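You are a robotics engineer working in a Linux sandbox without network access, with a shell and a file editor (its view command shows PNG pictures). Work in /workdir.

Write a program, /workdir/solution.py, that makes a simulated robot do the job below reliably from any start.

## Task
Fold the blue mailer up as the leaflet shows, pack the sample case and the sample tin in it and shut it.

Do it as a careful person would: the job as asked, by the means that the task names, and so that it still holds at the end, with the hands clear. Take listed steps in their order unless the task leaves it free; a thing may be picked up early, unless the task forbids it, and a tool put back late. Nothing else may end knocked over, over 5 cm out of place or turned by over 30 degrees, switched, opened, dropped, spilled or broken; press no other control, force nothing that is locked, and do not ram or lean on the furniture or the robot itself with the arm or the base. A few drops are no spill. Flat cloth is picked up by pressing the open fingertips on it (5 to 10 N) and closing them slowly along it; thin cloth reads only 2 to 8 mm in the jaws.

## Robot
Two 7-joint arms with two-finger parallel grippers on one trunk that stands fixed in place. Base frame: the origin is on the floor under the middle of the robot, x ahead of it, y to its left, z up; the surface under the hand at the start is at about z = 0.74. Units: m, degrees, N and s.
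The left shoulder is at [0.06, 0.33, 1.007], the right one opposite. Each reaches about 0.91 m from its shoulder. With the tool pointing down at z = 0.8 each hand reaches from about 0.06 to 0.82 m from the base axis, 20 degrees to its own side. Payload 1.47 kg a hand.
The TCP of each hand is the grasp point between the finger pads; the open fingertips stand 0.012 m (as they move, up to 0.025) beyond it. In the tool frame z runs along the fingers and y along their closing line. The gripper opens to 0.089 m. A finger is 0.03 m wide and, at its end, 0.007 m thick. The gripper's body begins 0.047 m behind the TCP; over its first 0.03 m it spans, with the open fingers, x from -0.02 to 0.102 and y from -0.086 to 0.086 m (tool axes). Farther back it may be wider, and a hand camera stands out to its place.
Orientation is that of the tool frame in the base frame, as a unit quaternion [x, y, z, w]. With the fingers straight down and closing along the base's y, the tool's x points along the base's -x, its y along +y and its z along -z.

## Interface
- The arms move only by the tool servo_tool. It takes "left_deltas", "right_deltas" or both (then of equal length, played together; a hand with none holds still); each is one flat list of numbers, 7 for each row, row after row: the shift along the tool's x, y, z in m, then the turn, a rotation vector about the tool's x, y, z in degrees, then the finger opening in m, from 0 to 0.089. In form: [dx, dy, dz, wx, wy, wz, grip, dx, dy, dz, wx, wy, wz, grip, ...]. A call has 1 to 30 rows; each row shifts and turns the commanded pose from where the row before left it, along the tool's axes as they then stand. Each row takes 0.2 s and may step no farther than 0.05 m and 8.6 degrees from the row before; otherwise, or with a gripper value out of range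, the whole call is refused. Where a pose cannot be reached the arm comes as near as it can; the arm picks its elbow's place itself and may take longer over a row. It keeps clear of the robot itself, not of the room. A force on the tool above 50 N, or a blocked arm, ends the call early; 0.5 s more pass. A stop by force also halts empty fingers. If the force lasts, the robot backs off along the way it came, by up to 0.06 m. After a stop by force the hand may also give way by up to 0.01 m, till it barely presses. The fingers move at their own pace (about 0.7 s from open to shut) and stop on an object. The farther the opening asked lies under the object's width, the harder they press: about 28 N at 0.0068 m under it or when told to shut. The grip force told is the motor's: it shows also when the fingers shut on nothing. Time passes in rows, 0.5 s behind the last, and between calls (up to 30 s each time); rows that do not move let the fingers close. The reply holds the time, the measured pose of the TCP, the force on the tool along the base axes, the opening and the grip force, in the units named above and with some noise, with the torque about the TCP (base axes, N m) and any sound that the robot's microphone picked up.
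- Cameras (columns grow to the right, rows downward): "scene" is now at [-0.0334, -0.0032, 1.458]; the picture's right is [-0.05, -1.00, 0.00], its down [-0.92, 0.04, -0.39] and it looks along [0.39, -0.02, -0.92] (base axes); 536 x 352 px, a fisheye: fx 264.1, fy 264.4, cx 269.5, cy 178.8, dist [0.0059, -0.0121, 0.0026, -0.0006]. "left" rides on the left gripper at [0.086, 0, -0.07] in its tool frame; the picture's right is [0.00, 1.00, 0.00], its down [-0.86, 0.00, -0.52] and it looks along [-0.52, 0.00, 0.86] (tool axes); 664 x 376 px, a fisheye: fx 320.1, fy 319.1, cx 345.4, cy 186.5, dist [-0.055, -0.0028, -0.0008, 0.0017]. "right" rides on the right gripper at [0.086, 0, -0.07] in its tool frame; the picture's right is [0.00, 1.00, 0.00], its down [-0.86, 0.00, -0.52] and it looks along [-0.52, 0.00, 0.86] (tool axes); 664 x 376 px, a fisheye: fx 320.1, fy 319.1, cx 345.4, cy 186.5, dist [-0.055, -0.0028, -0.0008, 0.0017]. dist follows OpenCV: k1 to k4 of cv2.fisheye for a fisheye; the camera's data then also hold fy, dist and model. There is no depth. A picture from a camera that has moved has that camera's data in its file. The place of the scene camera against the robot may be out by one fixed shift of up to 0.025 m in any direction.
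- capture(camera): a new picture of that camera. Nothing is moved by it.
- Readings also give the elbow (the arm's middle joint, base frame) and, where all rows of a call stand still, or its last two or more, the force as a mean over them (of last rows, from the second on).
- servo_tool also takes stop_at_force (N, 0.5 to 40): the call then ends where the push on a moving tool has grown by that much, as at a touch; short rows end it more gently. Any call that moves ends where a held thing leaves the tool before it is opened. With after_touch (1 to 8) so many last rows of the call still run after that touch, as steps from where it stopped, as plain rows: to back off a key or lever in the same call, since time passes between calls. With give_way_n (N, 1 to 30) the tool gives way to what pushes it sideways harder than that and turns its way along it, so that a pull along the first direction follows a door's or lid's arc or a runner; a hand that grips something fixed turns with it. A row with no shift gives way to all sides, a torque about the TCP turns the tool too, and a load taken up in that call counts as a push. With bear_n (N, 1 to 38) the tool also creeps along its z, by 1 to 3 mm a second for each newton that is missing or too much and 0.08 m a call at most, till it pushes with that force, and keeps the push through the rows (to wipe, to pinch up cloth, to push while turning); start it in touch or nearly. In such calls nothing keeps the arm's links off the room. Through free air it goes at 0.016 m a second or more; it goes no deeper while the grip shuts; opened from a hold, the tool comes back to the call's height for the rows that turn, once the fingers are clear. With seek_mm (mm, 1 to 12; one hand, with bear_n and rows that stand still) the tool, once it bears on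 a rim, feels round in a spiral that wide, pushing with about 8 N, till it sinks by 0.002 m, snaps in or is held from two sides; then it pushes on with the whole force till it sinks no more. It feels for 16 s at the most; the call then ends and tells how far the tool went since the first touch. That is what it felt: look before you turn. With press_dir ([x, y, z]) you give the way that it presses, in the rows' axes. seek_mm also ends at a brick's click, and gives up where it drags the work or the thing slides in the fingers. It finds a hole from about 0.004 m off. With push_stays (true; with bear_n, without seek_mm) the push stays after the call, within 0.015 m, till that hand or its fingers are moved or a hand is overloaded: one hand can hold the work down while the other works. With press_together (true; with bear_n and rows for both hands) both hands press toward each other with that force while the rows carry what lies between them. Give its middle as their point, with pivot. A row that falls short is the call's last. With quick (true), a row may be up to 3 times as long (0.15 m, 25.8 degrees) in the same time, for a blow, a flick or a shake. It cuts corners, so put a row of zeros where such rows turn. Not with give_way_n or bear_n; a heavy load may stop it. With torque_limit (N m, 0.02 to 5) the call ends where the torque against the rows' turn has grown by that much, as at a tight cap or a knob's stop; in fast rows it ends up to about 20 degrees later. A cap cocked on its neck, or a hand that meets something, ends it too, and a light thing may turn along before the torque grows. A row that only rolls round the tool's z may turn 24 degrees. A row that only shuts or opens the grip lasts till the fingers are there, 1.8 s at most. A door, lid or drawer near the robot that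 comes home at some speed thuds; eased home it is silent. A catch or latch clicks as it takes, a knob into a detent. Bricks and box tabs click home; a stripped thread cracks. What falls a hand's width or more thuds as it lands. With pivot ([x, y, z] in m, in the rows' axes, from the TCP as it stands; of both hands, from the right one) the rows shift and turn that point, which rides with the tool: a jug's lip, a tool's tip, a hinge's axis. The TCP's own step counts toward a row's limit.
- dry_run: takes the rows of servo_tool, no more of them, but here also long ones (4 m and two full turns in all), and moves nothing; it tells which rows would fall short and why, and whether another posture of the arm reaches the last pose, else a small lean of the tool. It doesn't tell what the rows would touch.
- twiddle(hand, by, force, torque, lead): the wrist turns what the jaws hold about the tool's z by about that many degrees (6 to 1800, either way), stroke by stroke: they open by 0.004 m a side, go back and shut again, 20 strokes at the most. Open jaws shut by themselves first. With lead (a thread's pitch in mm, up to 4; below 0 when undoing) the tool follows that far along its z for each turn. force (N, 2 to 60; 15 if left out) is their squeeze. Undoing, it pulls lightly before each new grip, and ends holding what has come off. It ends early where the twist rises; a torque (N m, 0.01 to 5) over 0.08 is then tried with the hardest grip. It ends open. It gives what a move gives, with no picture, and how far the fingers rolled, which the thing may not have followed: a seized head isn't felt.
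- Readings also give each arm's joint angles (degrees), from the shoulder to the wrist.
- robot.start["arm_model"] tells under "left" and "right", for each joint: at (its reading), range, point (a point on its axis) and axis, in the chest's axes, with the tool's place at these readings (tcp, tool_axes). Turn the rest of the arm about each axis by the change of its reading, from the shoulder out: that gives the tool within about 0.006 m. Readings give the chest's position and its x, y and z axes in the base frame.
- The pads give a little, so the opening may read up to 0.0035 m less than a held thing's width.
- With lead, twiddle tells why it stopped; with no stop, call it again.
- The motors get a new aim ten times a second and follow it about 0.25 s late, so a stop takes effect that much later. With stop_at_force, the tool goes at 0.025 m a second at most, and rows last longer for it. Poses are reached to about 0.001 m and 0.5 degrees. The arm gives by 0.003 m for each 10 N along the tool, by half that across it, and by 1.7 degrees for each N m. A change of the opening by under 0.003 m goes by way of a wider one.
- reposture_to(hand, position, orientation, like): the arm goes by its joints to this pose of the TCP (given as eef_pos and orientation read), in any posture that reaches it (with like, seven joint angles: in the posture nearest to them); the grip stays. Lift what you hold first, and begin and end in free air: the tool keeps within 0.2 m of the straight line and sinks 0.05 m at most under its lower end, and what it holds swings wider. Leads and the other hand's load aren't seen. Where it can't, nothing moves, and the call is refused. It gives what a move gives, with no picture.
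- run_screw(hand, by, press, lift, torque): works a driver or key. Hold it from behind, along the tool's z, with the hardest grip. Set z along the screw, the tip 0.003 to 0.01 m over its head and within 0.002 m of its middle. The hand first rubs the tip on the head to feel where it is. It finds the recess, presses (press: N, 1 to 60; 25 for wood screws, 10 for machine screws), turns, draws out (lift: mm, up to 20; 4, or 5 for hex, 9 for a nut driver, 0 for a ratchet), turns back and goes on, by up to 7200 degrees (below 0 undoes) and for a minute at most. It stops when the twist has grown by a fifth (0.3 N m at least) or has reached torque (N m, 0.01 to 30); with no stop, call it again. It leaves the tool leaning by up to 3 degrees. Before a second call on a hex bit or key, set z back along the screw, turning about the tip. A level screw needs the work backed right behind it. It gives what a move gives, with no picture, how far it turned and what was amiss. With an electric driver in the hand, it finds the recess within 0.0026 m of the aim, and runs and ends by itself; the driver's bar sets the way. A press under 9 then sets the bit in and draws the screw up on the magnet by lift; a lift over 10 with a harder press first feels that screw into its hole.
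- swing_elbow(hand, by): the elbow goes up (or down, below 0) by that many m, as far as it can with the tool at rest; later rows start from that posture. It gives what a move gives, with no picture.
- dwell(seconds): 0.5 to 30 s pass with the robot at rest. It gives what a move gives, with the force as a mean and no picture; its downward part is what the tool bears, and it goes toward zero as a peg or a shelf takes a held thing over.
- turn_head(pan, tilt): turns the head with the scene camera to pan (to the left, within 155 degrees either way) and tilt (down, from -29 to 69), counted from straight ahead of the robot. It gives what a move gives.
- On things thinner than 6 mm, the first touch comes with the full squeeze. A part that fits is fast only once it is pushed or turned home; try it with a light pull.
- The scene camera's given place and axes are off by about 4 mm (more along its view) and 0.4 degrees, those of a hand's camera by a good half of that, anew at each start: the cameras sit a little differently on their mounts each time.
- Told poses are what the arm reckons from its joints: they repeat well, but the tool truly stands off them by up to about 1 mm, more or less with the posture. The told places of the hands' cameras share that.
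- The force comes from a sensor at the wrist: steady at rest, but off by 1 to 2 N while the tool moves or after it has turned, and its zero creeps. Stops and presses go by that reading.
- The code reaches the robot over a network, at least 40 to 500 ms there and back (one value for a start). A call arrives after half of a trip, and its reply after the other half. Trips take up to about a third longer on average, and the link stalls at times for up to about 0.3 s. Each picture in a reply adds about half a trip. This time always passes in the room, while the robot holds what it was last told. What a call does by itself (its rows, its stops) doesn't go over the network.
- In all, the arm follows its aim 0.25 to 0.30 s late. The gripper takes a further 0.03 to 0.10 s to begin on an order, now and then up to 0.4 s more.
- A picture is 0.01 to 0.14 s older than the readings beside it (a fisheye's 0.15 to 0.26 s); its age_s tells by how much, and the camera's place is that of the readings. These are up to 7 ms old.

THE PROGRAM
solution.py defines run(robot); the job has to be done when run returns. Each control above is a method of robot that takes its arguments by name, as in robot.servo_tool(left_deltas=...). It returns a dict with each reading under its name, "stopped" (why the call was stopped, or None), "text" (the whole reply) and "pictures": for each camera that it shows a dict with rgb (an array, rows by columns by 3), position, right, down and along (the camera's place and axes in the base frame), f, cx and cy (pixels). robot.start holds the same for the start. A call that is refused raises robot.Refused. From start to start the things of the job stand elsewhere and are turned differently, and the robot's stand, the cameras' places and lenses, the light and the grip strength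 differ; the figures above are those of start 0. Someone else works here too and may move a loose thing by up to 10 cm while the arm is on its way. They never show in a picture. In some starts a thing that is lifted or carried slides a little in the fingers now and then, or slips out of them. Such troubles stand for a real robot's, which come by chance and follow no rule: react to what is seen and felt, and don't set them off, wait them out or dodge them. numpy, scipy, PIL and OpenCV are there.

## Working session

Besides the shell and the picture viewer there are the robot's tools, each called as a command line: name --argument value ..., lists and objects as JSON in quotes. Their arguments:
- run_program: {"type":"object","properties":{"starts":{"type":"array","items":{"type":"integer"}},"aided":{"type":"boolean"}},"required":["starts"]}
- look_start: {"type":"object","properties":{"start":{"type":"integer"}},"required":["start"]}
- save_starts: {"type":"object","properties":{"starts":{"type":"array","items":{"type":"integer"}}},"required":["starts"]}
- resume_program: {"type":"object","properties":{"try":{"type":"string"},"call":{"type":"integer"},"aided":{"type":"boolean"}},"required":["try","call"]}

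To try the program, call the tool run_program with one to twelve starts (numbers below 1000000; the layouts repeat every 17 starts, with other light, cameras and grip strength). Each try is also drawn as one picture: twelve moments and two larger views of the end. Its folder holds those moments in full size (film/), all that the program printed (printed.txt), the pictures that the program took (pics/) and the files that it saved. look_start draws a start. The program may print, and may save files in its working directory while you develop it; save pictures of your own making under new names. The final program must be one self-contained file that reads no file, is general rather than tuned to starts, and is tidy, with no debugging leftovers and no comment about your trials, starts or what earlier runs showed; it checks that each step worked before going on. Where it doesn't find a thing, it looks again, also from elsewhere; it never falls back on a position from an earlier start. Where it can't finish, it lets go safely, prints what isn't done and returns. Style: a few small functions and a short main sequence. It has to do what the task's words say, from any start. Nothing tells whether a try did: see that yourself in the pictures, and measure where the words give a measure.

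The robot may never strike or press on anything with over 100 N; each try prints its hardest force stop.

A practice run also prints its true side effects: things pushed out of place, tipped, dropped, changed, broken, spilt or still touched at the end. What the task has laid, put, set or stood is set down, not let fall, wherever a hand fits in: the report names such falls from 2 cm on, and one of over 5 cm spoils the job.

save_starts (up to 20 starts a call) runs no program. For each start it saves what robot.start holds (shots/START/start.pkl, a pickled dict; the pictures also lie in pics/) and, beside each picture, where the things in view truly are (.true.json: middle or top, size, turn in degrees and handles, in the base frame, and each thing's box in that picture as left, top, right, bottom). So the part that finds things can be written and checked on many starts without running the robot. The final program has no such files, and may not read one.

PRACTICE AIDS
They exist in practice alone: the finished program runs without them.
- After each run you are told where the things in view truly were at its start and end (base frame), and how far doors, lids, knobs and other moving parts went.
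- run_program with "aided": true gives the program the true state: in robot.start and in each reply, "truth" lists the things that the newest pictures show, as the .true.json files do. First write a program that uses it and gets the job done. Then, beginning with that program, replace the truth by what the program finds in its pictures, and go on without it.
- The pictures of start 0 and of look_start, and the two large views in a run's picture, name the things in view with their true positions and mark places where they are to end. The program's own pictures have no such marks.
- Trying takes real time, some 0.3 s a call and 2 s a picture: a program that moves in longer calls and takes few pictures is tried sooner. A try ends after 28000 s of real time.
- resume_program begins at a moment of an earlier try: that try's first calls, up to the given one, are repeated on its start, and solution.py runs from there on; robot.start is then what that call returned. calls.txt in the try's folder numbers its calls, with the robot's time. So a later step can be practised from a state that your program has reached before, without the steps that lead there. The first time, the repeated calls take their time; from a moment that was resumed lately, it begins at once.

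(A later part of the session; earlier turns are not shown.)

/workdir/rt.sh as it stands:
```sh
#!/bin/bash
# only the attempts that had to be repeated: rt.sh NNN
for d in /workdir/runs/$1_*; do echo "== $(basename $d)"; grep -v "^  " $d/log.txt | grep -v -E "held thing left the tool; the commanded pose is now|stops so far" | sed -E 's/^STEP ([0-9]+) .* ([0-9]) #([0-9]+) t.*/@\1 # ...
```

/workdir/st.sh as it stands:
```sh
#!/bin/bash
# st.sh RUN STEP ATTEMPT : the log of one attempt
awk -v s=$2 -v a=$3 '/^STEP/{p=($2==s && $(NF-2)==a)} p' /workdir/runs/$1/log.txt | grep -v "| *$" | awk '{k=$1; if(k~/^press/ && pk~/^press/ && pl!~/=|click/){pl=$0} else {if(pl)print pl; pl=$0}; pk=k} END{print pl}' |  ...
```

run_program --starts '[28,24,532,34,35,36,37,38,39,42]' --aided true

```text
start 28: the program ran to its end; ended at 842 s after 372 calls; force stops 1, the hardest at 50 N; side effects: sample mailer left side is still touched; sample mailer left inner is still touched; picture: runs/047_start28/film.png
truly, at the start (base frame, m): blue mailer middle [0.451, -0.105, 0.741], turned -95.0 degrees; sample case middle [0.595, -0.343, 0.749], turned 97.0 degrees; blue mailer inside top [0.455, -0.105, 0.743], turned -95.0 degrees; sample tin middle [0.409, 0.274, 0.749], turned -132.0 degrees; blue mailer left inner wall middle [0.467, 0.088, 0.741], turned to 0.0 degrees (shut 90.0, open 0.0); blue mailer right inner wall middle [0.435, -0.299, 0.741], turned to 0.0 degrees (shut 90.0, open 0.0); blue mailer left wall top middle [0.464, 0.054, 0.741], turned to 0.0 degrees (shut 90.0, open 0.0); blue mailer right wall top middle [0.438, -0.264, 0.741], turned to 0.0 degrees (shut 90.0, open 0.0); blue mailer left outer wall middle [0.461, 0.019, 0.741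], turned to -0.0 degrees (shut 90.0, open 0.0); blue mailer right outer wall middle [0.441, -0.23, 0.741], turned to -0.0 degrees (shut 90.0, open 0.0); blue mailer left front ear middle [0.377, 0.015, 0.741], turned to -0.0 degrees (shut 90.0, open 0.0); blue mailer right back ear middle [0.526, -0.225, 0.741], turned to 0.0 degrees (shut 90.0, open 0.0); blue mailer right front ear middle [0.358, -0.212, 0.741], turned to -0.0 degrees (shut 90.0, open 0.0); blue mailer left back ear middle [0.544, 0.001, 0.741], turned to 0.0 degrees (shut 90.0, open 0.0); blue mailer right lid wing middle [0.611, -0.224, 0.741], turned to 0.0 degrees (shut 90.0, open 0.0); blue mailer left lid wing middle [0.629, -0.014, 0.741], turned to 0.0 degrees (shut 90.0, open 0.0)
truly, at the end (base frame, m): blue mailer middle [0.702, 0.224, 0.955], turned -90.0 degrees; sample case middle [0.594, -0.482, 0.749], turned 96.0 degrees; blue mailer inside top [0.706, 0.225, 0.957], turned -90.0 degrees; sample tin middle [0.437, 0.48, 0.749], turned -132.0 degrees; blue mailer left inner wall middle [0.699, 0.316, 0.974], turned to 110.1 degrees (shut 90.0, open 0.0); blue mailer left outer wall middle [0.699, 0.322, 0.97], turned to 90.0 degrees (shut 90.0, open 0.0); blue mailer left wall top middle [0.695, 0.324, 1.002], turned to 70.0 degrees (shut 90.0, open 0.0); blue mailer left back ear middle [0.731, 0.319, 0.974], turned to 89.5 degrees (shut 90.0, open 0.0); blue mailer front wall middle [0.646, 0.229, 0.979], turned to 90.9 degrees (shut 90.0, open 0.0); blue mailer back wall middle [0.754, 0.231, 0.992], turned to 86.9 degrees (shut 90.0, open 0.0); blue mailer left lid wing middle [0.773, 0.347, 1.054], turned to 15.8 degrees (shut 90.0, open 0.0); blue mailer lid middle [0.778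, 0.244, 1.068], turned to -33.5 degrees (shut 90.0, open 0.0); blue mailer right inner wall middle [0.698, 0.145, 1.0], turned to 86.5 degrees (shut 90.0, open 0.0); blue mailer right wall top middle [0.695, 0.146, 1.032], turned to 92.9 degrees (shut 90.0, open 0.0); blue mailer right front ear middle [0.669, 0.14, 0.996], turned to 89.5 degrees (shut 90.0, open 0.0); blue mailer right outer wall middle [0.698, 0.138, 1.002], turned to 89.6 degrees (shut 90.0, open 0.0)
truly, parts that move: blue mailer left inner wall turns from 90 (shut) to 0 (open) degrees: 0 at the start, 0 to 110.2 on the way, 110.1 at the end; blue mailer right inner wall turns from 90 (shut) to 0 (open) degrees: 0 at the start, 0 to 109.5 on the way, 86.5 at the end; blue mailer left wall top turns from 90 (shut) to 0 (open) degrees: 0 at the start, 0 to 97.9 on the way, 70 at the end; blue mailer right wall top turns from 90 (shut) to 0 (open) degrees: 0 at the start, 0 to 98.3 on the way, 92.9 at the end; blue mailer left outer wall turns from 90 (shut) to 0 (open) degrees: -0 at the start, -0.1 to 90 on the way, 90 at the end; blue mailer right outer wall turns from 90 (shut) to 0 (open) degrees: -0 at the start, -0.1 to 90.4 on the way, 89.6 at the end; blue mailer left front ear turns from 90 (shut) to 0 (open) degrees: -0 at the start, -53.5 to 155.7 on the way, 89.5 at the end; blue mailer right back ear turns from 90 (shut) to 0 (open) degrees: 0 at the start, -60.5 to 156.7 on the way, 89.5 at the end
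Could not 15: the mailer can't be made out. Not done: 15; 16; 17; 18; 19; 20; 21; 22.

start 24: the program ran to its end; ended at 1223 s after 563 calls; force stops 0; side effects: none; picture: runs/047_start24/film.png
truly, at the start (base frame, m): blue mailer middle [0.621, -0.09, 0.741], turned 164.0 degrees; sample case middle [0.721, -0.379, 0.749], turned 103.0 degrees; blue mailer inside top [0.62, -0.094, 0.743], turned 164.0 degrees; sample tin middle [0.681, 0.186, 0.749], turned 105.0 degrees
truly, at the end (base frame, m): blue mailer right wall top middle [0.52, -0.097, 0.804], turned to 92.8 degrees (shut 90.0, open 0.0); blue mailer left wall top middle [0.519, 0.083, 0.804], turned to 92.8 degrees (shut 90.0, open 0.0); blue mailer right outer wall middle [0.52, -0.101, 0.773], turned to 89.6 degrees (shut 90.0, open 0.0); blue mailer left outer wall middle [0.519, 0.086, 0.773], turned to 89.6 degrees (shut 90.0, open 0.0); blue mailer right inner wall middle [0.52, -0.093, 0.773], turned to 86.5 degrees (shut 90.0, open 0.0); blue mailer left lid wing middle [0.52, 0.074, 0.779], turned to 92.4 degrees (shut 90.0, open 0.0); blue mailer right lid wing middle [0.521, -0.086, 0.779], turned to 98.0 degrees (shut 90.0, open 0.0); blue mailer left inner wall middle [0.519, 0.079, 0.773], turned to 86.6 degrees (shut 90.0, open 0.0); blue mailer lid middle [0.519, -0.007, 0.802], turned to 91.3 degrees (shut 90.0, open 0.0); blue mailer back wall middle [0.572, -0.007, 0.773], turned to 91.2 degrees (shut 90.0, open 0.0); blue mailer front wall middle [0.465, -0.007, 0.773], turned to 89.1 degrees (shut 90.0, open 0.0)
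truly, parts that move: blue mailer tuck flap turns from 90 (shut) to 0 (open) degrees: -0 at the start, -0 to 111.4 on the way, 88.3 at the end; blue mailer right lid wing turns from 90 (shut) to 0 (open) degrees: 0 at the start, 0 to 170.3 on the way, 98 at the end; blue mailer lid turns from 90 (shut) to 0 (open) degrees: -0 at the start, -65.6 to 91.3 on the way, 91.3 at the end; blue mailer left lid wing turns from 90 (shut) to 0 (open) degrees: 0 at the start, 0 to 168.2 on the way, 92.4 at the end; blue mailer right back ear turns from 90 (shut) to 0 (open) degrees: 0 at the start, -67.2 to 154.5 on the way, 89.5 at the end; blue mailer back wall turns from 90 (shut) to 0 (open) degrees: -0 at the start, -0 to 157.7 on the way, 91.2 at the end; blue mailer left back ear turns from 90 (shut) to 0 (open) degrees: 0 at the start, -67.2 to 157.1 on the way, 90 at the end; blue mailer right outer wall turns from 90 (shut) to 0 (open) degrees: -0 at the start, -0 to 90.4 on the way, 89.6 at the end
The mailer is folded, packed and shut.

start 532: the program ran to its end; ended at 1113 s after 529 calls; force stops 0; side effects: none; picture: runs/047_start532/film.png
truly, at the start (base frame, m): blue mailer middle [0.574, -0.057, 0.741], turned -73.0 degrees; sample case middle [0.767, -0.424, 0.749], turned -123.0 degrees; blue mailer inside top [0.578, -0.056, 0.743], turned -73.0 degrees; sample tin middle [0.767, 0.364, 0.749], turned -154.0 degrees
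truly, at the end (base frame, m): blue mailer right wall top middle [0.548, -0.094, 0.804], turned to 92.6 degrees (shut 90.0, open 0.0); blue mailer left wall top middle [0.541, 0.087, 0.804], turned to 92.9 degrees (shut 90.0, open 0.0); blue mailer right outer wall middle [0.548, -0.097, 0.773], turned to 89.6 degrees (shut 90.0, open 0.0); blue mailer left outer wall middle [0.541, 0.09, 0.773], turned to 89.6 degrees (shut 90.0, open 0.0); blue mailer right inner wall middle [0.548, -0.09, 0.773], turned to 86.7 degrees (shut 90.0, open 0.0); blue mailer right lid wing middle [0.549, -0.083, 0.779], turned to 96.0 degrees (shut 90.0, open 0.0); blue mailer left inner wall middle [0.541, 0.083, 0.773], turned to 86.4 degrees (shut 90.0, open 0.0); blue mailer left lid wing middle [0.542, 0.076, 0.779], turned to 96.8 degrees (shut 90.0, open 0.0); blue mailer lid middle [0.545, -0.004, 0.802], turned to 91.3 degrees (shut 90.0, open 0.0); blue mailer front wall middle [0.49, -0.006, 0.773], turned to 89.1 degrees (shut 90.0, open 0.0); blue mailer back wall middle [0.598, -0.001, 0.773], turned to 91.2 degrees (shut 90.0, open 0.0)
truly, parts that move: blue mailer right front ear turns from 90 (shut) to 0 (open) degrees: -0 at the start, -65.2 to 156 on the way, 89.5 at the end; blue mailer right inner wall turns from 90 (shut) to 0 (open) degrees: 0 at the start, 0 to 109.9 on the way, 86.7 at the end; blue mailer right wall top turns from 90 (shut) to 0 (open) degrees: 0 at the start, -0.6 to 98.7 on the way, 92.6 at the end; blue mailer right outer wall turns from 90 (shut) to 0 (open) degrees: -0 at the start, -0.1 to 90.4 on the way, 89.6 at the end; blue mailer left inner wall turns from 90 (shut) to 0 (open) degrees: 0 at the start, 0 to 108.4 on the way,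 86.4 at the end; blue mailer left wall top turns from 90 (shut) to 0 (open) degrees: 0 at the start, -0.8 to 98 on the way, 92.9 at the end; blue mailer front wall turns from 90 (shut) to 0 (open) degrees: -0 at the start, -0 to 157 on the way, 89.1 at the end; blue mailer left outer wall turns from 90 (shut) to 0 (open) degrees: -0 at the start, -0.1 to 90.4 on the way, 89.6 at the end
The mailer is folded, packed and shut.

start 34: the program ran to its end; ended at 1131 s after 532 calls; force stops 0; side effects: none; picture: runs/047_start34/film.png
truly, at the start (base frame, m): blue mailer middle [0.565, -0.143, 0.741], turned -103.0 degrees; sample case middle [0.688, -0.37, 0.749], turned -36.0 degrees; blue mailer inside top [0.569, -0.144, 0.743], turned -103.0 degrees; sample tin middle [0.654, 0.193, 0.749], turned 126.0 degrees; blue mailer left front ear middle [0.508, -0.013, 0.741], turned to -0.0 degrees (shut 90.0, open 0.0); blue mailer left inner wall middle [0.608, 0.046, 0.741], turned to 0.0 degrees (shut 90.0, open 0.0); blue mailer left wall top middle [0.6, 0.013, 0.741], turned to 0.0 degrees (shut 90.0, open 0.0); blue mailer left outer wall middle [0.593, -0.021, 0.741], turned to -0.0 degrees (shut 90.0, open 0.0); blue mailer front wall middle [0.482, -0.124, 0.741], turned to 0.0 degrees (shut 90.0, open 0.0); blue mailer left back ear middle [0.672, -0.051, 0.741], turned to 0.0 degrees (shut 90.0, open 0.0); blue mailer back wall middle [0.649, -0.162, 0.741], turned to -0.0 degrees (shut 90.0, open 0.0); blue mailer right front ear middle [0.458, -0.235, 0.741], turned to -0.0 degrees (shut 90.0, open 0.0); blue mailer left lid wing middle [0.754, -0.078, 0.741], turned to 0.0 degrees (shut 90.0, open 0.0)
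truly, at the end (base frame, m): blue mailer right wall top middle [0.523, -0.097, 0.804], turned to 93.0 degrees (shut 90.0, open 0.0); blue mailer left wall top middle [0.52, 0.084, 0.804], turned to 92.6 degrees (shut 90.0, open 0.0); blue mailer right outer wall middle [0.523, -0.1, 0.773], turned to 89.6 degrees (shut 90.0, open 0.0); blue mailer left outer wall middle [0.52, 0.087, 0.773], turned to 89.6 degrees (shut 90.0, open 0.0); blue mailer right inner wall middle [0.523, -0.093, 0.773], turned to 86.4 degrees (shut 90.0, open 0.0); blue mailer right lid wing middle [0.524, -0.086, 0.779], turned to 96.1 degrees (shut 90.0, open 0.0); blue mailer left lid wing middle [0.521, 0.076, 0.779], turned to 90.4 degrees (shut 90.0, open 0.0); blue mailer left inner wall middle [0.52, 0.08, 0.773], turned to 86.7 degrees (shut 90.0, open 0.0); blue mailer lid middle [0.522, -0.006, 0.802], turned to 91.3 degrees (shut 90.0, open 0.0); blue mailer back wall middle [0.575, -0.005, 0.773], turned to 91.2 degrees (shut 90.0, open 0.0); blue mailer front wall middle [0.467, -0.007, 0.773], turned to 89.1 degrees (shut 90.0, open 0.0)
truly, parts that move: blue mailer left front ear turns from 90 (shut) to 0 (open) degrees: -0 at the start, -62.2 to 158.8 on the way, 89.5 at the end; blue mailer left inner wall turns from 90 (shut) to 0 (open) degrees: 0 at the start, 0 to 110.2 on the way, 86.7 at the end; blue mailer left wall top turns from 90 (shut) to 0 (open) degrees: 0 at the start, -0.5 to 98.1 on the way, 92.6 at the end; blue mailer left outer wall turns from 90 (shut) to 0 (open) degrees: -0 at the start, -0.1 to 90.4 on the way, 89.6 at the end; blue mailer front wall turns from 90 (shut) to 0 (open) degrees: 0 at the start, 0 to 156.1 on the way, 89.1 at the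 end; blue mailer left back ear turns from 90 (shut) to 0 (open) degrees: 0 at the start, -64.1 to 156.8 on the way, 89.8 at the end; blue mailer back wall turns from 90 (shut) to 0 (open) degrees: -0 at the start, -0 to 156.7 on the way, 91.2 at the end; blue mailer right front ear turns from 90 (shut) to 0 (open) degrees: -0 at the start, -62.2 to 156.2 on the way, 89.5 at the end
The mailer is folded, packed and shut.

start 35: the program ran to its end; ended at 1122 s after 541 calls; force stops 0; side effects: none; picture: runs/047_start35/film.png
truly, at the start (base frame, m): blue mailer middle [0.528, -0.083, 0.741], turned -67.0 degrees; sample case middle [0.554, -0.393, 0.749], turned -35.0 degrees; blue mailer inside top [0.532, -0.082, 0.743], turned -67.0 degrees; sample tin middle [0.689, 0.225, 0.749], turned -91.0 degrees; blue mailer right front ear middle [0.496, -0.221, 0.741], turned to -0.0 degrees (shut 90.0, open 0.0); blue mailer right inner wall middle [0.605, -0.262, 0.741], turned to 0.0 degrees (shut 90.0, open 0.0); blue mailer right wall top middle [0.591, -0.23, 0.741], turned to 0.0 degrees (shut 90.0, open 0.0); blue mailer right outer wall middle [0.578, -0.198, 0.741], turned to -0.0 degrees (shut 90.0, open 0.0); blue mailer left inner wall middle [0.452, 0.095, 0.741], turned to 0.0 degrees (shut 90.0, open 0.0); blue mailer left wall top middle [0.465, 0.064, 0.741], turned to 0.0 degrees (shut 90.0, open 0.0); blue mailer left outer wall middle [0.479, 0.031, 0.741], turned to -0.0 degrees (shut 90.0, open 0.0); blue mailer front wall middle [0.45, -0.117, 0.741], turned to 0.0 degrees (shut 90.0, open 0.0); blue mailer left back ear middle [0.561, 0.054, 0.741], turned to 0.0 degrees (shut 90.0, open 0.0); blue mailer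 right back ear middle [0.65, -0.155, 0.741], turned to 0.0 degrees (shut 90.0, open 0.0); blue mailer left front ear middle [0.406, -0.012, 0.741], turned to -0.0 degrees (shut 90.0, open 0.0); blue mailer left lid wing middle [0.643, 0.08, 0.741], turned to 0.0 degrees (shut 90.0, open 0.0)
truly, at the end (base frame, m): blue mailer left wall top middle [0.511, 0.085, 0.804], turned to 92.7 degrees (shut 90.0, open 0.0); blue mailer right wall top middle [0.511, -0.095, 0.804], turned to 93.4 degrees (shut 90.0, open 0.0); blue mailer left outer wall middle [0.511, 0.089, 0.773], turned to 89.6 degrees (shut 90.0, open 0.0); blue mailer right outer wall middle [0.511, -0.098, 0.773], turned to 89.6 degrees (shut 90.0, open 0.0); blue mailer left inner wall middle [0.511, 0.082, 0.773], turned to 86.6 degrees (shut 90.0, open 0.0); blue mailer left lid wing middle [0.512, 0.074, 0.779], turned to 97.2 degrees (shut 90.0, open 0.0); blue mailer right inner wall middle [0.511, -0.091, 0.773], turned to 85.9 degrees (shut 90.0, open 0.0); blue mailer right lid wing middle [0.512, -0.084, 0.779], turned to 97.3 degrees (shut 90.0, open 0.0); blue mailer lid middle [0.511, -0.005, 0.802], turned to 91.3 degrees (shut 90.0, open 0.0); blue mailer back wall middle [0.564, -0.005, 0.773], turned to 91.2 degrees (shut 90.0, open 0.0); blue mailer front wall middle [0.456, -0.005, 0.773], turned to 89.1 degrees (shut 90.0, open 0.0)
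truly, parts that move: blue mailer right front ear turns from 90 (shut) to 0 (open) degrees: -0 at the start, -62.3 to 156.8 on the way, 89.5 at the end; blue mailer right inner wall turns from 90 (shut) to 0 (open) degrees: 0 at the start, 0 to 108.9 on the way, 85.9 at the end; blue mailer right wall top turns from 90 (shut) to 0 (open) degrees: 0 at the start, -0.4 to 98.2 on the way, 93.4 at the end; blue mailer right outer wall turns from 90 (shut) to 0 (open) degrees: -0 at the start, -0.1 to 90.4 on the way, 89.6 at the end; blue mailer left inner wall turns from 90 (shut) to 0 (open) degrees: 0 at the start, 0 to 109.8 on the way, 86.6 at the end; blue mailer left wall top turns from 90 (shut) to 0 (open) degrees: 0 at the start, 0 to 98.5 on the way, 92.7 at the end; blue mailer left outer wall turns from 90 (shut) to 0 (open) degrees: -0 at the start, -0.1 to 90.4 on the way, 89.6 at the end; blue mailer front wall turns from 90 (shut) to 0 (open) degrees: 0 at the start, 0 to 156.1 on the way, 89.1 at the end
The mailer is folded, packed and shut.

start 36: the program ran to its end; ended at 1161 s after 533 calls; force stops 0; side effects: none; picture: runs/047_start36/film.png
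truly, at the start (base frame, m): blue mailer middle [0.574, 0.002, 0.741], turned -138.0 degrees; sample case middle [0.724, -0.35, 0.749], turned 158.0 degrees; blue mailer inside top [0.577, -0.001, 0.743], turned -138.0 degrees; sample tin middle [0.619, 0.27, 0.749], turned -131.0 degrees; blue mailer left front ear middle [0.602, 0.14, 0.741], turned to -0.0 degrees (shut 90.0, open 0.0); blue mailer left wall top middle [0.693, 0.109, 0.741], turned to 0.0 degrees (shut 90.0, open 0.0); blue mailer left outer wall middle [0.667, 0.085, 0.741], turned to -0.0 degrees (shut 90.0, open 0.0); blue mailer front wall middle [0.517, 0.065, 0.741], turned to 0.0 degrees (shut 90.0, open 0.0); blue mailer left inner wall middle [0.718, 0.132, 0.741], turned to 0.0 degrees (shut 90.0, open 0.0); blue mailer left back ear middle [0.715, 0.015, 0.741], turned to 0.0 degrees (shut 90.0, open 0.0); blue mailer right front ear middle [0.433, -0.012, 0.741], turned to -0.0 degrees (shut 90.0, open 0.0); blue mailer back wall middle [0.631, -0.062, 0.741], turned to -0.0 degrees (shut 90.0, open 0.0); blue mailer right outer wall middle [0.481, -0.082, 0.741], turned to -0.0 degrees (shut 90.0, open 0.0); blue mailer left lid wing middle [0.766, -0.054, 0.741], turned to 0.0 degrees (shut 90.0, open 0.0); blue mailer right wall top middle [0.455, -0.105, 0.741], turned to 0.0 degrees (shut 90.0, open 0.0); blue mailer right back ear middle [0.546, -0.137, 0.741], turned to 0.0 degrees (shut 90.0, open 0.0)
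truly, at the end (base frame, m): blue mailer right wall top middle [0.522, -0.099, 0.804], turned to 92.8 degrees (shut 90.0, open 0.0); blue mailer left wall top middle [0.521, 0.081, 0.804], turned to 92.6 degrees (shut 90.0, open 0.0); blue mailer right outer wall middle [0.522, -0.102, 0.773], turned to 89.6 degrees (shut 90.0, open 0.0); blue mailer left outer wall middle [0.521, 0.085, 0.773], turned to 89.6 degrees (shut 90.0, open 0.0); blue mailer left lid wing middle [0.522, 0.073, 0.779], turned to 90.7 degrees (shut 90.0, open 0.0); blue mailer right inner wall middle [0.522, -0.095, 0.773], turned to 86.5 degrees (shut 90.0, open 0.0); blue mailer right lid wing middle [0.523, -0.087, 0.779], turned to 99.4 degrees (shut 90.0, open 0.0); blue mailer left inner wall middle [0.521, 0.077, 0.773], turned to 86.7 degrees (shut 90.0, open 0.0); blue mailer lid middle [0.522, -0.009, 0.802], turned to 91.3 degrees (shut 90.0, open 0.0); blue mailer back wall middle [0.575, -0.009, 0.773], turned to 91.2 degrees (shut 90.0, open 0.0); blue mailer front wall middle [0.467, -0.009, 0.773], turned to 89.1 degrees (shut 90.0, open 0.0)
truly, parts that move: blue mailer left front ear turns from 90 (shut) to 0 (open) degrees: -0 at the start, -54.6 to 156.6 on the way, 89.5 at the end; blue mailer left wall top turns from 90 (shut) to 0 (open) degrees: 0 at the start, -0.2 to 98 on the way, 92.6 at the end; blue mailer left outer wall turns from 90 (shut) to 0 (open) degrees: -0 at the start, -0.1 to 90.4 on the way, 89.6 at the end; blue mailer front wall turns from 90 (shut) to 0 (open) degrees: 0 at the start, 0 to 153.8 on the way, 89.1 at the end; blue mailer left inner wall turns from 90 (shut) to 0 (open) degrees: 0 at the start, 0 to 109.2 on the way, 86.7 at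 the end; blue mailer left back ear turns from 90 (shut) to 0 (open) degrees: 0 at the start, -68.7 to 159.2 on the way, 90 at the end; blue mailer right front ear turns from 90 (shut) to 0 (open) degrees: -0 at the start, -54.6 to 159.4 on the way, 89.5 at the end; blue mailer back wall turns from 90 (shut) to 0 (open) degrees: -0 at the start, -0 to 158.1 on the way, 91.2 at the end
The mailer is folded, packed and shut.

start 37: the program ran to its end; ended at 1204 s after 576 calls; force stops 0; side effects: none; picture: runs/047_start37/film.png
truly, at the start (base frame, m): blue mailer middle [0.69, 0.029, 0.741], turned 61.0 degrees; sample case middle [0.678, -0.218, 0.749], turned 99.0 degrees; blue mailer inside top [0.686, 0.03, 0.743], turned 61.0 degrees; sample tin middle [0.74, 0.363, 0.749], turned 138.0 degrees; blue mailer right lid wing middle [0.594, 0.203, 0.741], turned to 0.0 degrees (shut 90.0, open 0.0); blue mailer tuck flap middle [0.472, 0.151, 0.741], turned to -0.0 degrees (shut 90.0, open 0.0); blue mailer right back ear middle [0.672, 0.169, 0.741], turned to 0.0 degrees (shut 90.0, open 0.0); blue mailer lid middle [0.542, 0.112, 0.741], turned to -0.0 degrees (shut 90.0, open 0.0); blue mailer back wall middle [0.615, 0.071, 0.741], turned to -0.0 degrees (shut 90.0, open 0.0); blue mailer right inner wall middle [0.785, 0.198, 0.741], turned to 0.0 degrees (shut 90.0, open 0.0); blue mailer right wall top middle [0.768, 0.168, 0.741], turned to 0.0 degrees (shut 90.0, open 0.0); plywood slab middle [0.659, -0.869, 0.758], turned -1.0 degrees; blue mailer right outer wall middle [0.751, 0.137, 0.741], turned to -0.0 degrees (shut 90.0, open 0.0); plastic moulding middle [0.689, -0.873, 0.779], turned -115.0 degrees; old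 slat middle [0.696, -0.871, 0.77], turned -109.0 degrees; plasterboard slab middle [0.655, -0.882, 0.746], turned -13.0 degrees
truly, at the end (base frame, m): blue mailer right wall top middle [0.522, -0.099, 0.804], turned to 93.2 degrees (shut 90.0, open 0.0); blue mailer left wall top middle [0.518, 0.081, 0.804], turned to 92.8 degrees (shut 90.0, open 0.0); blue mailer right outer wall middle [0.522, -0.103, 0.773], turned to 89.6 degrees (shut 90.0, open 0.0); blue mailer left outer wall middle [0.518, 0.085, 0.773], turned to 89.6 degrees (shut 90.0, open 0.0); blue mailer right inner wall middle [0.522, -0.095, 0.773], turned to 86.1 degrees (shut 90.0, open 0.0); blue mailer right lid wing middle [0.523, -0.087, 0.779], turned to 100.9 degrees (shut 90.0, open 0.0); blue mailer left lid wing middle [0.519, 0.071, 0.779], turned to 94.5 degrees (shut 90.0, open 0.0); blue mailer left inner wall middle [0.518, 0.077, 0.773], turned to 86.6 degrees (shut 90.0, open 0.0); blue mailer lid middle [0.52, -0.009, 0.802], turned to 91.3 degrees (shut 90.0, open 0.0); blue mailer back wall middle [0.574, -0.008, 0.773], turned to 91.2 degrees (shut 90.0, open 0.0); blue mailer front wall middle [0.466, -0.01, 0.773], turned to 89.1 degrees (shut 90.0, open 0.0)
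truly, parts that move: blue mailer right lid wing turns from 90 (shut) to 0 (open) degrees: 0 at the start, 0 to 172 on the way, 100.9 at the end; blue mailer tuck flap turns from 90 (shut) to 0 (open) degrees: -0 at the start, -0 to 112.4 on the way, 88.3 at the end; blue mailer right back ear turns from 90 (shut) to 0 (open) degrees: 0 at the start, -65.3 to 155.5 on the way, 89.5 at the end; blue mailer lid turns from 90 (shut) to 0 (open) degrees: -0 at the start, -65.3 to 91.3 on the way, 91.3 at the end; blue mailer back wall turns from 90 (shut) to 0 (open) degrees: -0 at the start, -0 to 157.1 on the way, 91.2 at the end; blue mailer right inner wall turns from 90 (shut) to 0 (open) degrees: 0 at the start, -0.1 to 108.9 on the way, 86.1 at the end; blue mailer right wall top turns from 90 (shut) to 0 (open) degrees: 0 at the start, -0.4 to 98 on the way, 93.2 at the end; blue mailer right outer wall turns from 90 (shut) to 0 (open) degrees: -0 at the start, -0.1 to 90.4 on the way, 89.6 at the end
The mailer is folded, packed and shut.

start 38: the program ran to its end; ended at 946 s after 407 calls; force stops 1, the hardest at 50 N; side effects: sample mailer left side is still touched; sample mailer left inner is still touched; picture: runs/047_start38/film.png
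truly, at the start (base frame, m): blue mailer middle [0.583, 0.009, 0.741], turned 175.0 degrees; sample case middle [0.527, -0.403, 0.749], turned -60.0 degrees; blue mailer inside top [0.582, 0.005, 0.743], turned 175.0 degrees; sample tin middle [0.579, 0.232, 0.749], turned 151.0 degrees; blue mailer right lid wing middle [0.463, -0.151, 0.741], turned to 0.0 degrees (shut 90.0, open 0.0); blue mailer lid middle [0.567, -0.16, 0.741], turned to -0.0 degrees (shut 90.0, open 0.0); blue mailer tuck flap middle [0.56, -0.24, 0.741], turned to -0.0 degrees (shut 90.0, open 0.0); blue mailer right back ear middle [0.462, -0.065, 0.741], turned to 0.0 degrees (shut 90.0, open 0.0); blue mailer back wall middle [0.575, -0.076, 0.741], turned to -0.0 degrees (shut 90.0, open 0.0); blue mailer right front ear middle [0.477, 0.103, 0.741], turned to -0.0 degrees (shut 90.0, open 0.0); blue mailer left lid wing middle [0.672, -0.169, 0.741], turned to 0.0 degrees (shut 90.0, open 0.0); blue mailer right outer wall middle [0.458, 0.02, 0.741], turned to -0.0 degrees (shut 90.0, open 0.0); blue mailer right wall top middle [0.423, 0.023, 0.741], turned to 0.0 degrees (shut 90.0, open 0.0); blue mailer right inner wall middle [0.389, 0.026, 0.741], turned to 0.0 degrees (shut 90.0, open 0.0); blue mailer left back ear middle [0.688, -0.085, 0.741], turned to 0.0 degrees (shut 90.0, open 0.0); blue mailer front wall middle [0.59, 0.094, 0.741], turned to 0.0 degrees (shut 90.0, open 0.0)
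truly, at the end (base frame, m): blue mailer middle [0.704, 0.228, 0.951], turned -90.0 degrees; sample case middle [0.527, -0.481, 0.749], turned -60.0 degrees; blue mailer inside top [0.708, 0.228, 0.953], turned -90.0 degrees; sample tin middle [0.578, 0.481, 0.749], turned 151.0 degrees; blue mailer left inner wall middle [0.7, 0.32, 0.97], turned to 109.9 degrees (shut 90.0, open 0.0); blue mailer left outer wall middle [0.7, 0.326, 0.966], turned to 90.0 degrees (shut 90.0, open 0.0); blue mailer left wall top middle [0.697, 0.328, 0.999], turned to 70.1 degrees (shut 90.0, open 0.0); blue mailer left back ear middle [0.731, 0.323, 0.969], turned to 89.5 degrees (shut 90.0, open 0.0); blue mailer front wall middle [0.647, 0.232, 0.977], turned to 91.0 degrees (shut 90.0, open 0.0); blue mailer back wall middle [0.755, 0.235, 0.988], turned to 88.5 degrees (shut 90.0, open 0.0); blue mailer left lid wing middle [0.773, 0.352, 1.048], turned to 14.8 degrees (shut 90.0, open 0.0); blue mailer lid middle [0.779, 0.248, 1.063], turned to -34.4 degrees (shut 90.0, open 0.0); blue mailer right inner wall middle [0.701, 0.149, 0.998], turned to 86.6 degrees (shut 90.0, open 0.0); blue mailer right wall top middle [0.698, 0.15, 1.029], turned to 92.8 degrees (shut 90.0, open 0.0); blue mailer right front ear middle [0.672, 0.144, 0.993], turned to 89.5 degrees (shut 90.0, open 0.0); blue mailer right outer wall middle [0.701, 0.142, 0.999], turned to 89.6 degrees (shut 90.0, open 0.0)
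truly, parts that move: blue mailer right lid wing turns from 90 (shut) to 0 (open) degrees: 0 at the start, 0 to 41 on the way, 18.4 at the end; blue mailer lid turns from 90 (shut) to 0 (open) degrees: -0 at the start, -64.6 to 5.7 on the way, -34.4 at the end; blue mailer tuck flap turns from 90 (shut) to 0 (open) degrees: -0 at the start, -0 to -0 on the way, 0 at the end; blue mailer right back ear turns from 90 (shut) to 0 (open) degrees: 0 at the start, -65 to 155.4 on the way, 89.5 at the end; blue mailer back wall turns from 90 (shut) to 0 (open) degrees: -0 at the start, -0 to 157 on the way, 88.5 at the end; blue mailer right front ear turns from 90 (shut) to 0 (open) degrees: -0 at the start, -52.6 to 154.5 on the way, 89.5 at the end; blue mailer left lid wing turns from 90 (shut) to 0 (open) degrees: 0 at the start, 0 to 39.1 on the way, 14.8 at the end; blue mailer right outer wall turns from 90 (shut) to 0 (open) degrees: -0 at the start, -0.1 to 90.4 on the way, 89.6 at the end
Could not 15: the mailer can't be made out. Not done: 15; 16; 17; 18; 19; 20; 21; 22.

start 39: the program ran to its end; ended at 1412 s after 607 calls; force stops 0; side effects: none; picture: runs/047_start39/film.png
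truly, at the start (base frame, m): blue mailer middle [0.574, -0.057, 0.741], turned -73.0 degrees; sample case middle [0.767, -0.424, 0.749], turned -123.0 degrees; blue mailer inside top [0.578, -0.056, 0.743], turned -73.0 degrees; sample tin middle [0.767, 0.364, 0.749], turned -154.0 degrees
truly, at the end (base frame, m): blue mailer middle [0.52, -0.017, 0.741], turned -79.0 degrees; blue mailer right lid wing middle [0.531, -0.097, 0.816], turned to 94.8 degrees (shut 90.0, open 0.0); blue mailer right wall top middle [0.537, -0.106, 0.804], turned to 91.5 degrees (shut 90.0, open 0.0); blue mailer left lid wing middle [0.501, 0.061, 0.816], turned to 94.8 degrees (shut 90.0, open 0.0); blue mailer left wall top middle [0.503, 0.071, 0.804], turned to 92.5 degrees (shut 90.0, open 0.0); blue mailer right outer wall middle [0.537, -0.109, 0.773], turned to 89.6 degrees (shut 90.0, open 0.0); blue mailer left outer wall middle [0.502, 0.075, 0.773], turned to 89.6 degrees (shut 90.0, open 0.0); blue mailer tuck flap middle [0.462, -0.028, 0.857], turned to 53.8 degrees (shut 90.0, open 0.0); blue mailer lid middle [0.53, -0.015, 0.835], turned to 53.2 degrees (shut 90.0, open 0.0); blue mailer front wall middle [0.467, -0.027, 0.773], turned to 91.2 degrees (shut 90.0, open 0.0); blue mailer back wall middle [0.572, -0.007, 0.773], turned to 91.2 degrees (shut 90.0, open 0.0)
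truly, parts that move: blue mailer right front ear turns from 90 (shut) to 0 (open) degrees: -0 at the start, -66.3 to 157.4 on the way, 89.5 at the end; blue mailer right inner wall turns from 90 (shut) to 0 (open) degrees: 0 at the start, 0 to 109.1 on the way, 87.5 at the end; blue mailer right wall top turns from 90 (shut) to 0 (open) degrees: 0 at the start, -0.9 to 98.2 on the way, 91.5 at the end; blue mailer right outer wall turns from 90 (shut) to 0 (open) degrees: -0 at the start, -0.1 to 90.4 on the way, 89.6 at the end; blue mailer left inner wall turns from 90 (shut) to 0 (open) degrees: 0 at the start, 0 to 107.5 on the way, 86.5 at the end; blue mailer left wall top turns from 90 (shut) to 0 (open) degrees: 0 at the start, -0.4 to 98.2 on the way, 92.5 at the end; blue mailer front wall turns from 90 (shut) to 0 (open) degrees: -0 at the start, -0 to 157.4 on the way, 91.2 at the end; blue mailer left back ear turns from 90 (shut) to 0 (open) degrees: 0 at the start, -68.1 to 154.9 on the way, 89.5 at the end
Could not 22: dev stop. Not done: 22.

start 42: the program ran to its end; ended at 1335 s after 546 calls; force stops 0; side effects: none; picture: runs/047_start42/film.png
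truly, at the start (base frame, m): blue mailer middle [0.517, -0.091, 0.741], turned -92.0 degrees; sample case middle [0.544, -0.394, 0.749], turned -86.0 degrees; blue mailer inside top [0.521, -0.091, 0.743], turned -92.0 degrees; sample tin middle [0.657, 0.201, 0.749], turned -97.0 degrees; blue mailer right front ear middle [0.429, -0.201, 0.741], turned to -0.0 degrees (shut 90.0, open 0.0); blue mailer right outer wall middle [0.512, -0.215, 0.741], turned to -0.0 degrees (shut 90.0, open 0.0); blue mailer right wall top middle [0.511, -0.25, 0.741], turned to 0.0 degrees (shut 90.0, open 0.0); blue mailer right inner wall middle [0.51, -0.285, 0.741], turned to 0.0 degrees (shut 90.0, open 0.0); blue mailer front wall middle [0.432, -0.087, 0.741], turned to 0.0 degrees (shut 90.0, open 0.0); blue mailer right back ear middle [0.597, -0.208, 0.741], turned to 0.0 degrees (shut 90.0, open 0.0); blue mailer back wall middle [0.603, -0.094, 0.741], turned to -0.0 degrees (shut 90.0, open 0.0); blue mailer left front ear middle [0.438, 0.026, 0.741], turned to -0.0 degrees (shut 90.0, open 0.0); blue mailer left outer wall middle [0.522, 0.034, 0.741], turned to -0.0 degrees (shut 90.0, open 0.0); blue mailer right lid wing middle [0.683, -0.202, 0.741], turned to 0.0 degrees (shut 90.0, open 0.0); blue mailer lid middle [0.687, -0.097, 0.741], turned to -0.0 degrees (shut 90.0, open 0.0); blue mailer left back ear middle [0.606, 0.02, 0.741], turned to 0.0 degrees (shut 90.0, open 0.0)
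truly, at the end (base frame, m): blue mailer right wall top middle [0.523, -0.098, 0.804], turned to 92.8 degrees (shut 90.0, open 0.0); blue mailer left wall top middle [0.524, 0.082, 0.804], turned to 92.6 degrees (shut 90.0, open 0.0); blue mailer right outer wall middle [0.523, -0.101, 0.773], turned to 89.6 degrees (shut 90.0, open 0.0); blue mailer left outer wall middle [0.524, 0.086, 0.773], turned to 89.6 degrees (shut 90.0, open 0.0); blue mailer right inner wall middle [0.523, -0.094, 0.773], turned to 86.5 degrees (shut 90.0, open 0.0); blue mailer right lid wing middle [0.524, -0.086, 0.779], turned to 98.5 degrees (shut 90.0, open 0.0); blue mailer left lid wing middle [0.525, 0.073, 0.779], turned to 92.8 degrees (shut 90.0, open 0.0); blue mailer left inner wall middle [0.524, 0.079, 0.773], turned to 86.7 degrees (shut 90.0, open 0.0); blue mailer lid middle [0.524, -0.008, 0.802], turned to 91.3 degrees (shut 90.0, open 0.0); blue mailer back wall middle [0.577, -0.008, 0.773], turned to 91.2 degrees (shut 90.0, open 0.0); blue mailer front wall middle [0.469, -0.007, 0.773], turned to 89.1 degrees (shut 90.0, open 0.0)
truly, parts that move: blue mailer right front ear turns from 90 (shut) to 0 (open) degrees: -0 at the start, -56.5 to 156 on the way, 89.5 at the end; blue mailer right outer wall turns from 90 (shut) to 0 (open) degrees: -0 at the start, -0.1 to 90.4 on the way, 89.6 at the end; blue mailer right wall top turns from 90 (shut) to 0 (open) degrees: 0 at the start, -0.5 to 98.2 on the way, 92.8 at the end; blue mailer right inner wall turns from 90 (shut) to 0 (open) degrees: 0 at the start, 0 to 109.8 on the way, 86.5 at the end; blue mailer front wall turns from 90 (shut) to 0 (open) degrees: 0 at the start, 0 to 154.3 on the way, 89.1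 at the end; blue mailer right back ear turns from 90 (shut) to 0 (open) degrees: 0 at the start, -66.8 to 151.7 on the way, 89.5 at the end; blue mailer back wall turns from 90 (shut) to 0 (open) degrees: -0 at the start, -0 to 157.5 on the way, 91.2 at the end; blue mailer left front ear turns from 90 (shut) to 0 (open) degrees: -0 at the start, -56.5 to 156.7 on the way, 89.5 at the end
The mailer is folded, packed and shut.
```

```bash
cd /workdir; ./rt.sh 047; ./st.sh 047_start28 15 0 | head -22;  ./st.sh 047_start38 15 0 | head -14; echo; ./st.sh 047_start36 15 0 | head -9
```

```text
== 047_start24
== 047_start28
@15 #337 ! 352 roll_side stopped in row 4 (right hand): the force on the tool passed its limit at 50 N (the reading EXC Blocked('stopped in row 4 (right hand): the force 
== 047_start34
== 047_start35
== 047_start36
== 047_start37
== 047_start38
@2 #42 -9,582,-96  ERR 0.3,-0.9,-0.5 
@15 #372 ! 387 roll_side stopped in row 4 (right hand): the force on the tool passed its limit at 50 N (the reading EXC Blocked('stopped in row 4 (right hand): the force 
== 047_start39
@20 #453 9,504,-2  ERR 1.4,-2.3,0.3 li+4
@22 #515 14,500,-1 lid=56 tuck=91
@22 #537 17,498,0 lid=55 tuck=91
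@22 #562 18,500,1 lid=63 tuck=91
@22 #583 19,516,11 lid=55 tuck=91 ERR 2.1,-3.9,0.3 tuck+37
== 047_start42
@19 #432 5,527,-1 tuck=53 ERR 0.2,4.1,0.1 back+4 tuck-5 lw+4 ri+4
== 047_start532
STEP 15 lock the left side wall 0 #337
pin_side #338 R 89,1,80 F-0,1,-0 g0 | 2,-2,-0 
pin_side #339 R 89,-0,68 F0,0,0 g0 | 2,-2,-0 
press #345 R 88,1,66 F1,-0,18 g0 | 2,-1,0 
roll_side #348 L 247,-2,49 F0,0,-1 g55 R 88,1,66 F1,-1,19 g0 | 2,-1,0 
roll_side #349 L 172,-2,49 F1,0,-1 g55 R 88,1,66 F1,-0,19 g0 | 2,-1,0 lo=49 
roll_side #350 L 82,1,30 F-1,1,1 g26 R 88,1,66 F1,-0,18 g0 | 2,-1,-0 lbe=90 lfe=89 lo=89 lt=98 li=59 
roll_side #351 L 81,1,20 F-2,-1,2 g26 R 88,1,66 F2,-0,18 g0 | 1,-1,-0 li=63 
roll_side #352 L 85,0,21 F2,-0,2 g17 R 87,2,67 F1,-1,3 g0 | 2,-2,-0 lt=75 li=97 
! 352 roll_side stopped in row 4 (right hand): the force on the tool passed its limit at 50 N (the reading
take_stock #353 L 84,0,21 F2,-0,3 g15 R 87,1,67 F-0,1,3 g0 | 4,-2,-0 lt=72 li=102 
EXC Blocked('stopped in row 4 (right hand): the force on the tool passed its limit at 50 N (the readings are from after the stop); the commanded pose 
stand_back #354 |  lt=70 li=110 
LOOK #359 -64,527,-38 bad0.814 2s front=35 lfe=126 lw=-2 lo=-2 lt=-23 li=-3 rfe=74 rw=50 ro=61 rt=100 ri=96 ERR 107.5,-21.0,-38.1 front-56 lbe+8 lfe+3
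LOOK #364 -203,813,15 bad0.281 4s back=102 front=63 lid=53 tuck=9 lo=68 lt=9 rfe=74 ro=78 ERR -10.9,22.1,-75.4 back+15 front-28 lid+86 tuck+9 lbe+5 lf
LOOK #371 85,846,10 bad0.721 2s back=103 lid=59 tuck=-17 lo=34 lt=-14 li=10 ERR 191.7,145.4,10.5 back+16 lid+92 tuck-17 lbe+5 lfe+9 lo-56 lt-84 li-100
STEP 15 lock the left side wall 0 #372
pin_side #373 R 90,1,79 F0,-1,0 g0 | 0,1,0 
pin_side #374 R 90,1,68 F0,0,0 g0 | 0,1,0 
press #380 R 89,2,65 F2,-0,18 g0 | 0,1,0 
roll_side #383 L 248,-1,49 F-0,-0,0 g55 R 89,2,65 F2,-1,18 g0 | -0,1,0 
roll_side #384 L 173,-3,49 F0,-0,-0 g55 R 89,2,65 F2,-1,18 g0 | -0,1,0 lo=48 
roll_side #385 L 83,-1,30 F-2,-1,2 g26 R 89,2,65 F1,-0,18 g0 | -0,1,0 lo=89 lt=98 li=61 
roll_side #386 L 82,-0,21 F-4,-1,4 g26 R 89,2,65 F1,-0,18 g0 | -0,1,0 lbe=90 li=64 
roll_side #387 L 87,1,22 F2,-1,3 g17 R 88,0,65 F1,-2,7 g0 | -1,1,-0 lt=76 li=95 
! 387 roll_side stopped in row 4 (right hand): the force on the tool passed its limit at 50 N (the reading
take_stock #388 L 86,1,22 F2,-1,3 g16 R 88,2,66 F-0,-1,1 g0 | -0,1,-0 li=97 
EXC Blocked('stopped in row 4 (right hand): the force on the tool passed its limit at 50 N (the readings are from after the stop); the commanded pose 
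stand_back #389 |  lt=70 li=110 
LOOK #394 -84,531,-43 bad0.899 2s back=80 front=132 lid=-23 tuck=-7 lw=5 lo=0 lt=-19 li=-6 rbe=83 rw=33 ro=62 ri=102 ERR 84.7,-19.9,-42.6 back-8 front

STEP 15 lock the left side wall 0 #333
pin_side #334 R 90,1,78 F-0,0,0 g0 | 1,1,-0 
pin_side #335 R 90,1,66 F-0,1,-0 g0 | 1,1,-0 
press #340 R 88,2,66 F1,-1,18 g0 | 1,2,-0 
roll_side #343 L 248,-1,49 F0,0,1 g55 R 88,2,66 F1,-1,18 g0 | 0,2,-0 
roll_side #344 L 172,-1,49 F1,0,0 g55 R 88,2,66 F1,-1,18 g0 | 0,2,-0 lo=48 
roll_side #345 L 82,1,31 F-2,1,2 g26 R 88,2,66 F1,-1,18 g0 | 0,2,-0 lbe=90 lfe=90 lo=89 lt=98 li=58 
roll_side #346 L 82,1,20 F-3,1,3 g26 R 88,2,66 F1,-1,18 g0 | 0,2,-0 li=64 
roll_side #347 L 91,1,22 F-1,-1,4 g9 R 87,2,66 F-0,-1,19 g0 | -1,2,-0 lt=71 li=109 
```

```bash
cd /workdir; grep -h -o "passed its limit at [0-9]* N" runs/*/log.txt runs/*/printed.txt | sort | uniq -c; grep "passed its limit" runs/03[4-9]*/log.txt runs/04*/log.txt | cut -c6-100; grep -n "^ *352" runs/047_start28/calls.txt | cut -c1-300; ./st.sh 047_start39 20 0 | tail -22; ./st.sh 047_start39 20 1 | tail -8; ./st.sh 047_start39 21 0 | tail -8;  ./st.sh 047_start39 22 0 | tail -14
```

```text
     16 passed its limit at 50 N
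      2 passed its limit at 53 N
      1 passed its limit at 56 N
      1 passed its limit at 59 N
035_start3/log.txt:! 510 pick_up stopped in row 8 (right hand): the force on the tool passed it
035_start3/log.txt:EXC Blocked('stopped in row 8 (right hand): the force on the tool passed its
038_start13/log.txt:! 386 roll_side stopped in row 4 (left hand): the force on the tool passed 
038_start13/log.txt:EXC Blocked('stopped in row 4 (left hand): the force on the tool passed its
042_start21/log.txt:! 179 slide stopped in row 5 (right hand): the force on the tool passed its
042_start21/log.txt:EXC Blocked('stopped in row 5 (right hand): the force on the tool passed it
047_start28/log.txt:! 352 roll_side stopped in row 4 (right hand): the force on the tool passed
047_start28/log.txt:EXC Blocked('stopped in row 4 (right hand): the force on the tool passed it
047_start38/log.txt:! 387 roll_side stopped in row 4 (right hand): the force on the tool passed
047_start38/log.txt:EXC Blocked('stopped in row 4 (right hand): the force on the tool passed it
352:352 803.9 s servo_tool
STEP 20 pack the tin 0 #453
match tin left 0.98 -479,617,0
match tin right 0.80 -475,617,0
match tin left 0.95 -480,620,0
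put_in_box #463 L 393,59,20 F-0,0,0 g42 | -1,2,-0 
! 463 put_in_box stopped in row 11 (left hand): the held thing left the tool; the commanded pose is now the
take_stock #464 L 395,60,20 F0,-0,0 g42 | -1,2,-0 
EXC Blocked('stopped in row 11 (left hand): the held thing left the tool; the commanded pose is now the measured one')
LOOK #469 9,504,-2 bad0.000 1s  ERR 1.4,-2.3,0.3 li+4
set_down #483 L 35,1,21 F-0,0,-0 g51 | -1,2,-0 lw=95 
set_down #484 L 36,2,3 F-0,0,0 g51 | -1,2,-0 
take_stock #485 L 36,2,3 F-0,0,0 g51 | -1,2,-0 
set_jaws #486 L 36,2,2 F0,0,2 g59 | -1,2,-0 
set_down #487 L 37,1,92 F-0,-0,-0 g59 | -1,2,-0 
LOOK #493 9,503,-2 bad0.001 1s  ERR 1.1,-2.9,0.3 li+4
match tin left 0.83 -19,501,0
match tin right 0.90 -25,503,0
pin_side #498 L 104,1,78 F-0,1,-0 g0 | -1,3,-0 
pin_side #499 L 104,0,67 F-0,0,-1 g0 | -1,3,-0 
press #504 L 99,2,61 F3,-3,17 g0 | -1,4,-0 
lower_lid #507 L 99,2,61 F2,-2,16 g0 R 51,160,135 F-2,7,3 g0 | -0,4,-1 
lower_lid #508 L 99,2,61 F3,-1,17 g0 R 0,-15,102 F-2,9,5 g0 | -0,3,-1 lid=66 tuck=64 
lower_lid #509 L 99,2,61 F2,-1,17 g0 R 1,-16,102 F-3,8,5 g0 | 0,3,-1 
lower_lid #510 L 99,2,61 F2,-0,16 g0 R 1,59,156 F-2,7,3 g0 | 0,3,-1 lid=38 
LOOK #515 11,501,-1 bad0.000 1s lid=40 tuck=60 ERR 1.4,-3.4,0.5 tuck-4
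STEP 22 shut the lid 0 #515
pin_side #516 L 104,-0,77 F-0,1,-1 g0 | -1,3,-1 
pin_side #517 L 104,-0,66 F-0,0,-1 g0 | -1,3,-1 
press #522 L 100,1,62 F3,-2,18 g0 | -1,4,-1 
tuck_lid_in #525 L 100,2,62 F3,-2,17 g0 R -0,-20,152 F-2,8,5 g55 | -0,4,-1 
tuck_lid_in #526 L 99,2,62 F3,-1,17 g0 R -1,-16,79 F-2,5,10 g68 | -0,4,-0 lid=63 tuck=99 
tuck_lid_in #527 L 99,2,62 F2,-1,16 g0 R 0,-31,86 F-2,9,6 g80 | -0,4,-1 lid=69 tuck=64 
tuck_lid_in #528 L 99,2,62 F3,-2,17 g0 R 0,-31,76 F-1,10,10 g81 | -0,4,-1 lid=85 tuck=60 
insist #529 L 99,2,62 F3,-1,17 g0 R 0,-29,73 F-1,12,12 g82 | -0,4,-1 tuck=58 
tuck_lid_in #530 L 99,2,61 F3,-2,17 g0 R 0,-30,73 F-1,12,11 g82 | 0,4,-1 tuck=55 
tuck_lid_in #531 L 99,2,61 F2,-1,17 g0 R 1,-34,94 F-2,8,5 g80 | 0,4,-1 lid=68 
stand_back #532 |  lid=53 
LOOK #537 14,500,-1 bad0.000 1s lid=56 tuck=91
```

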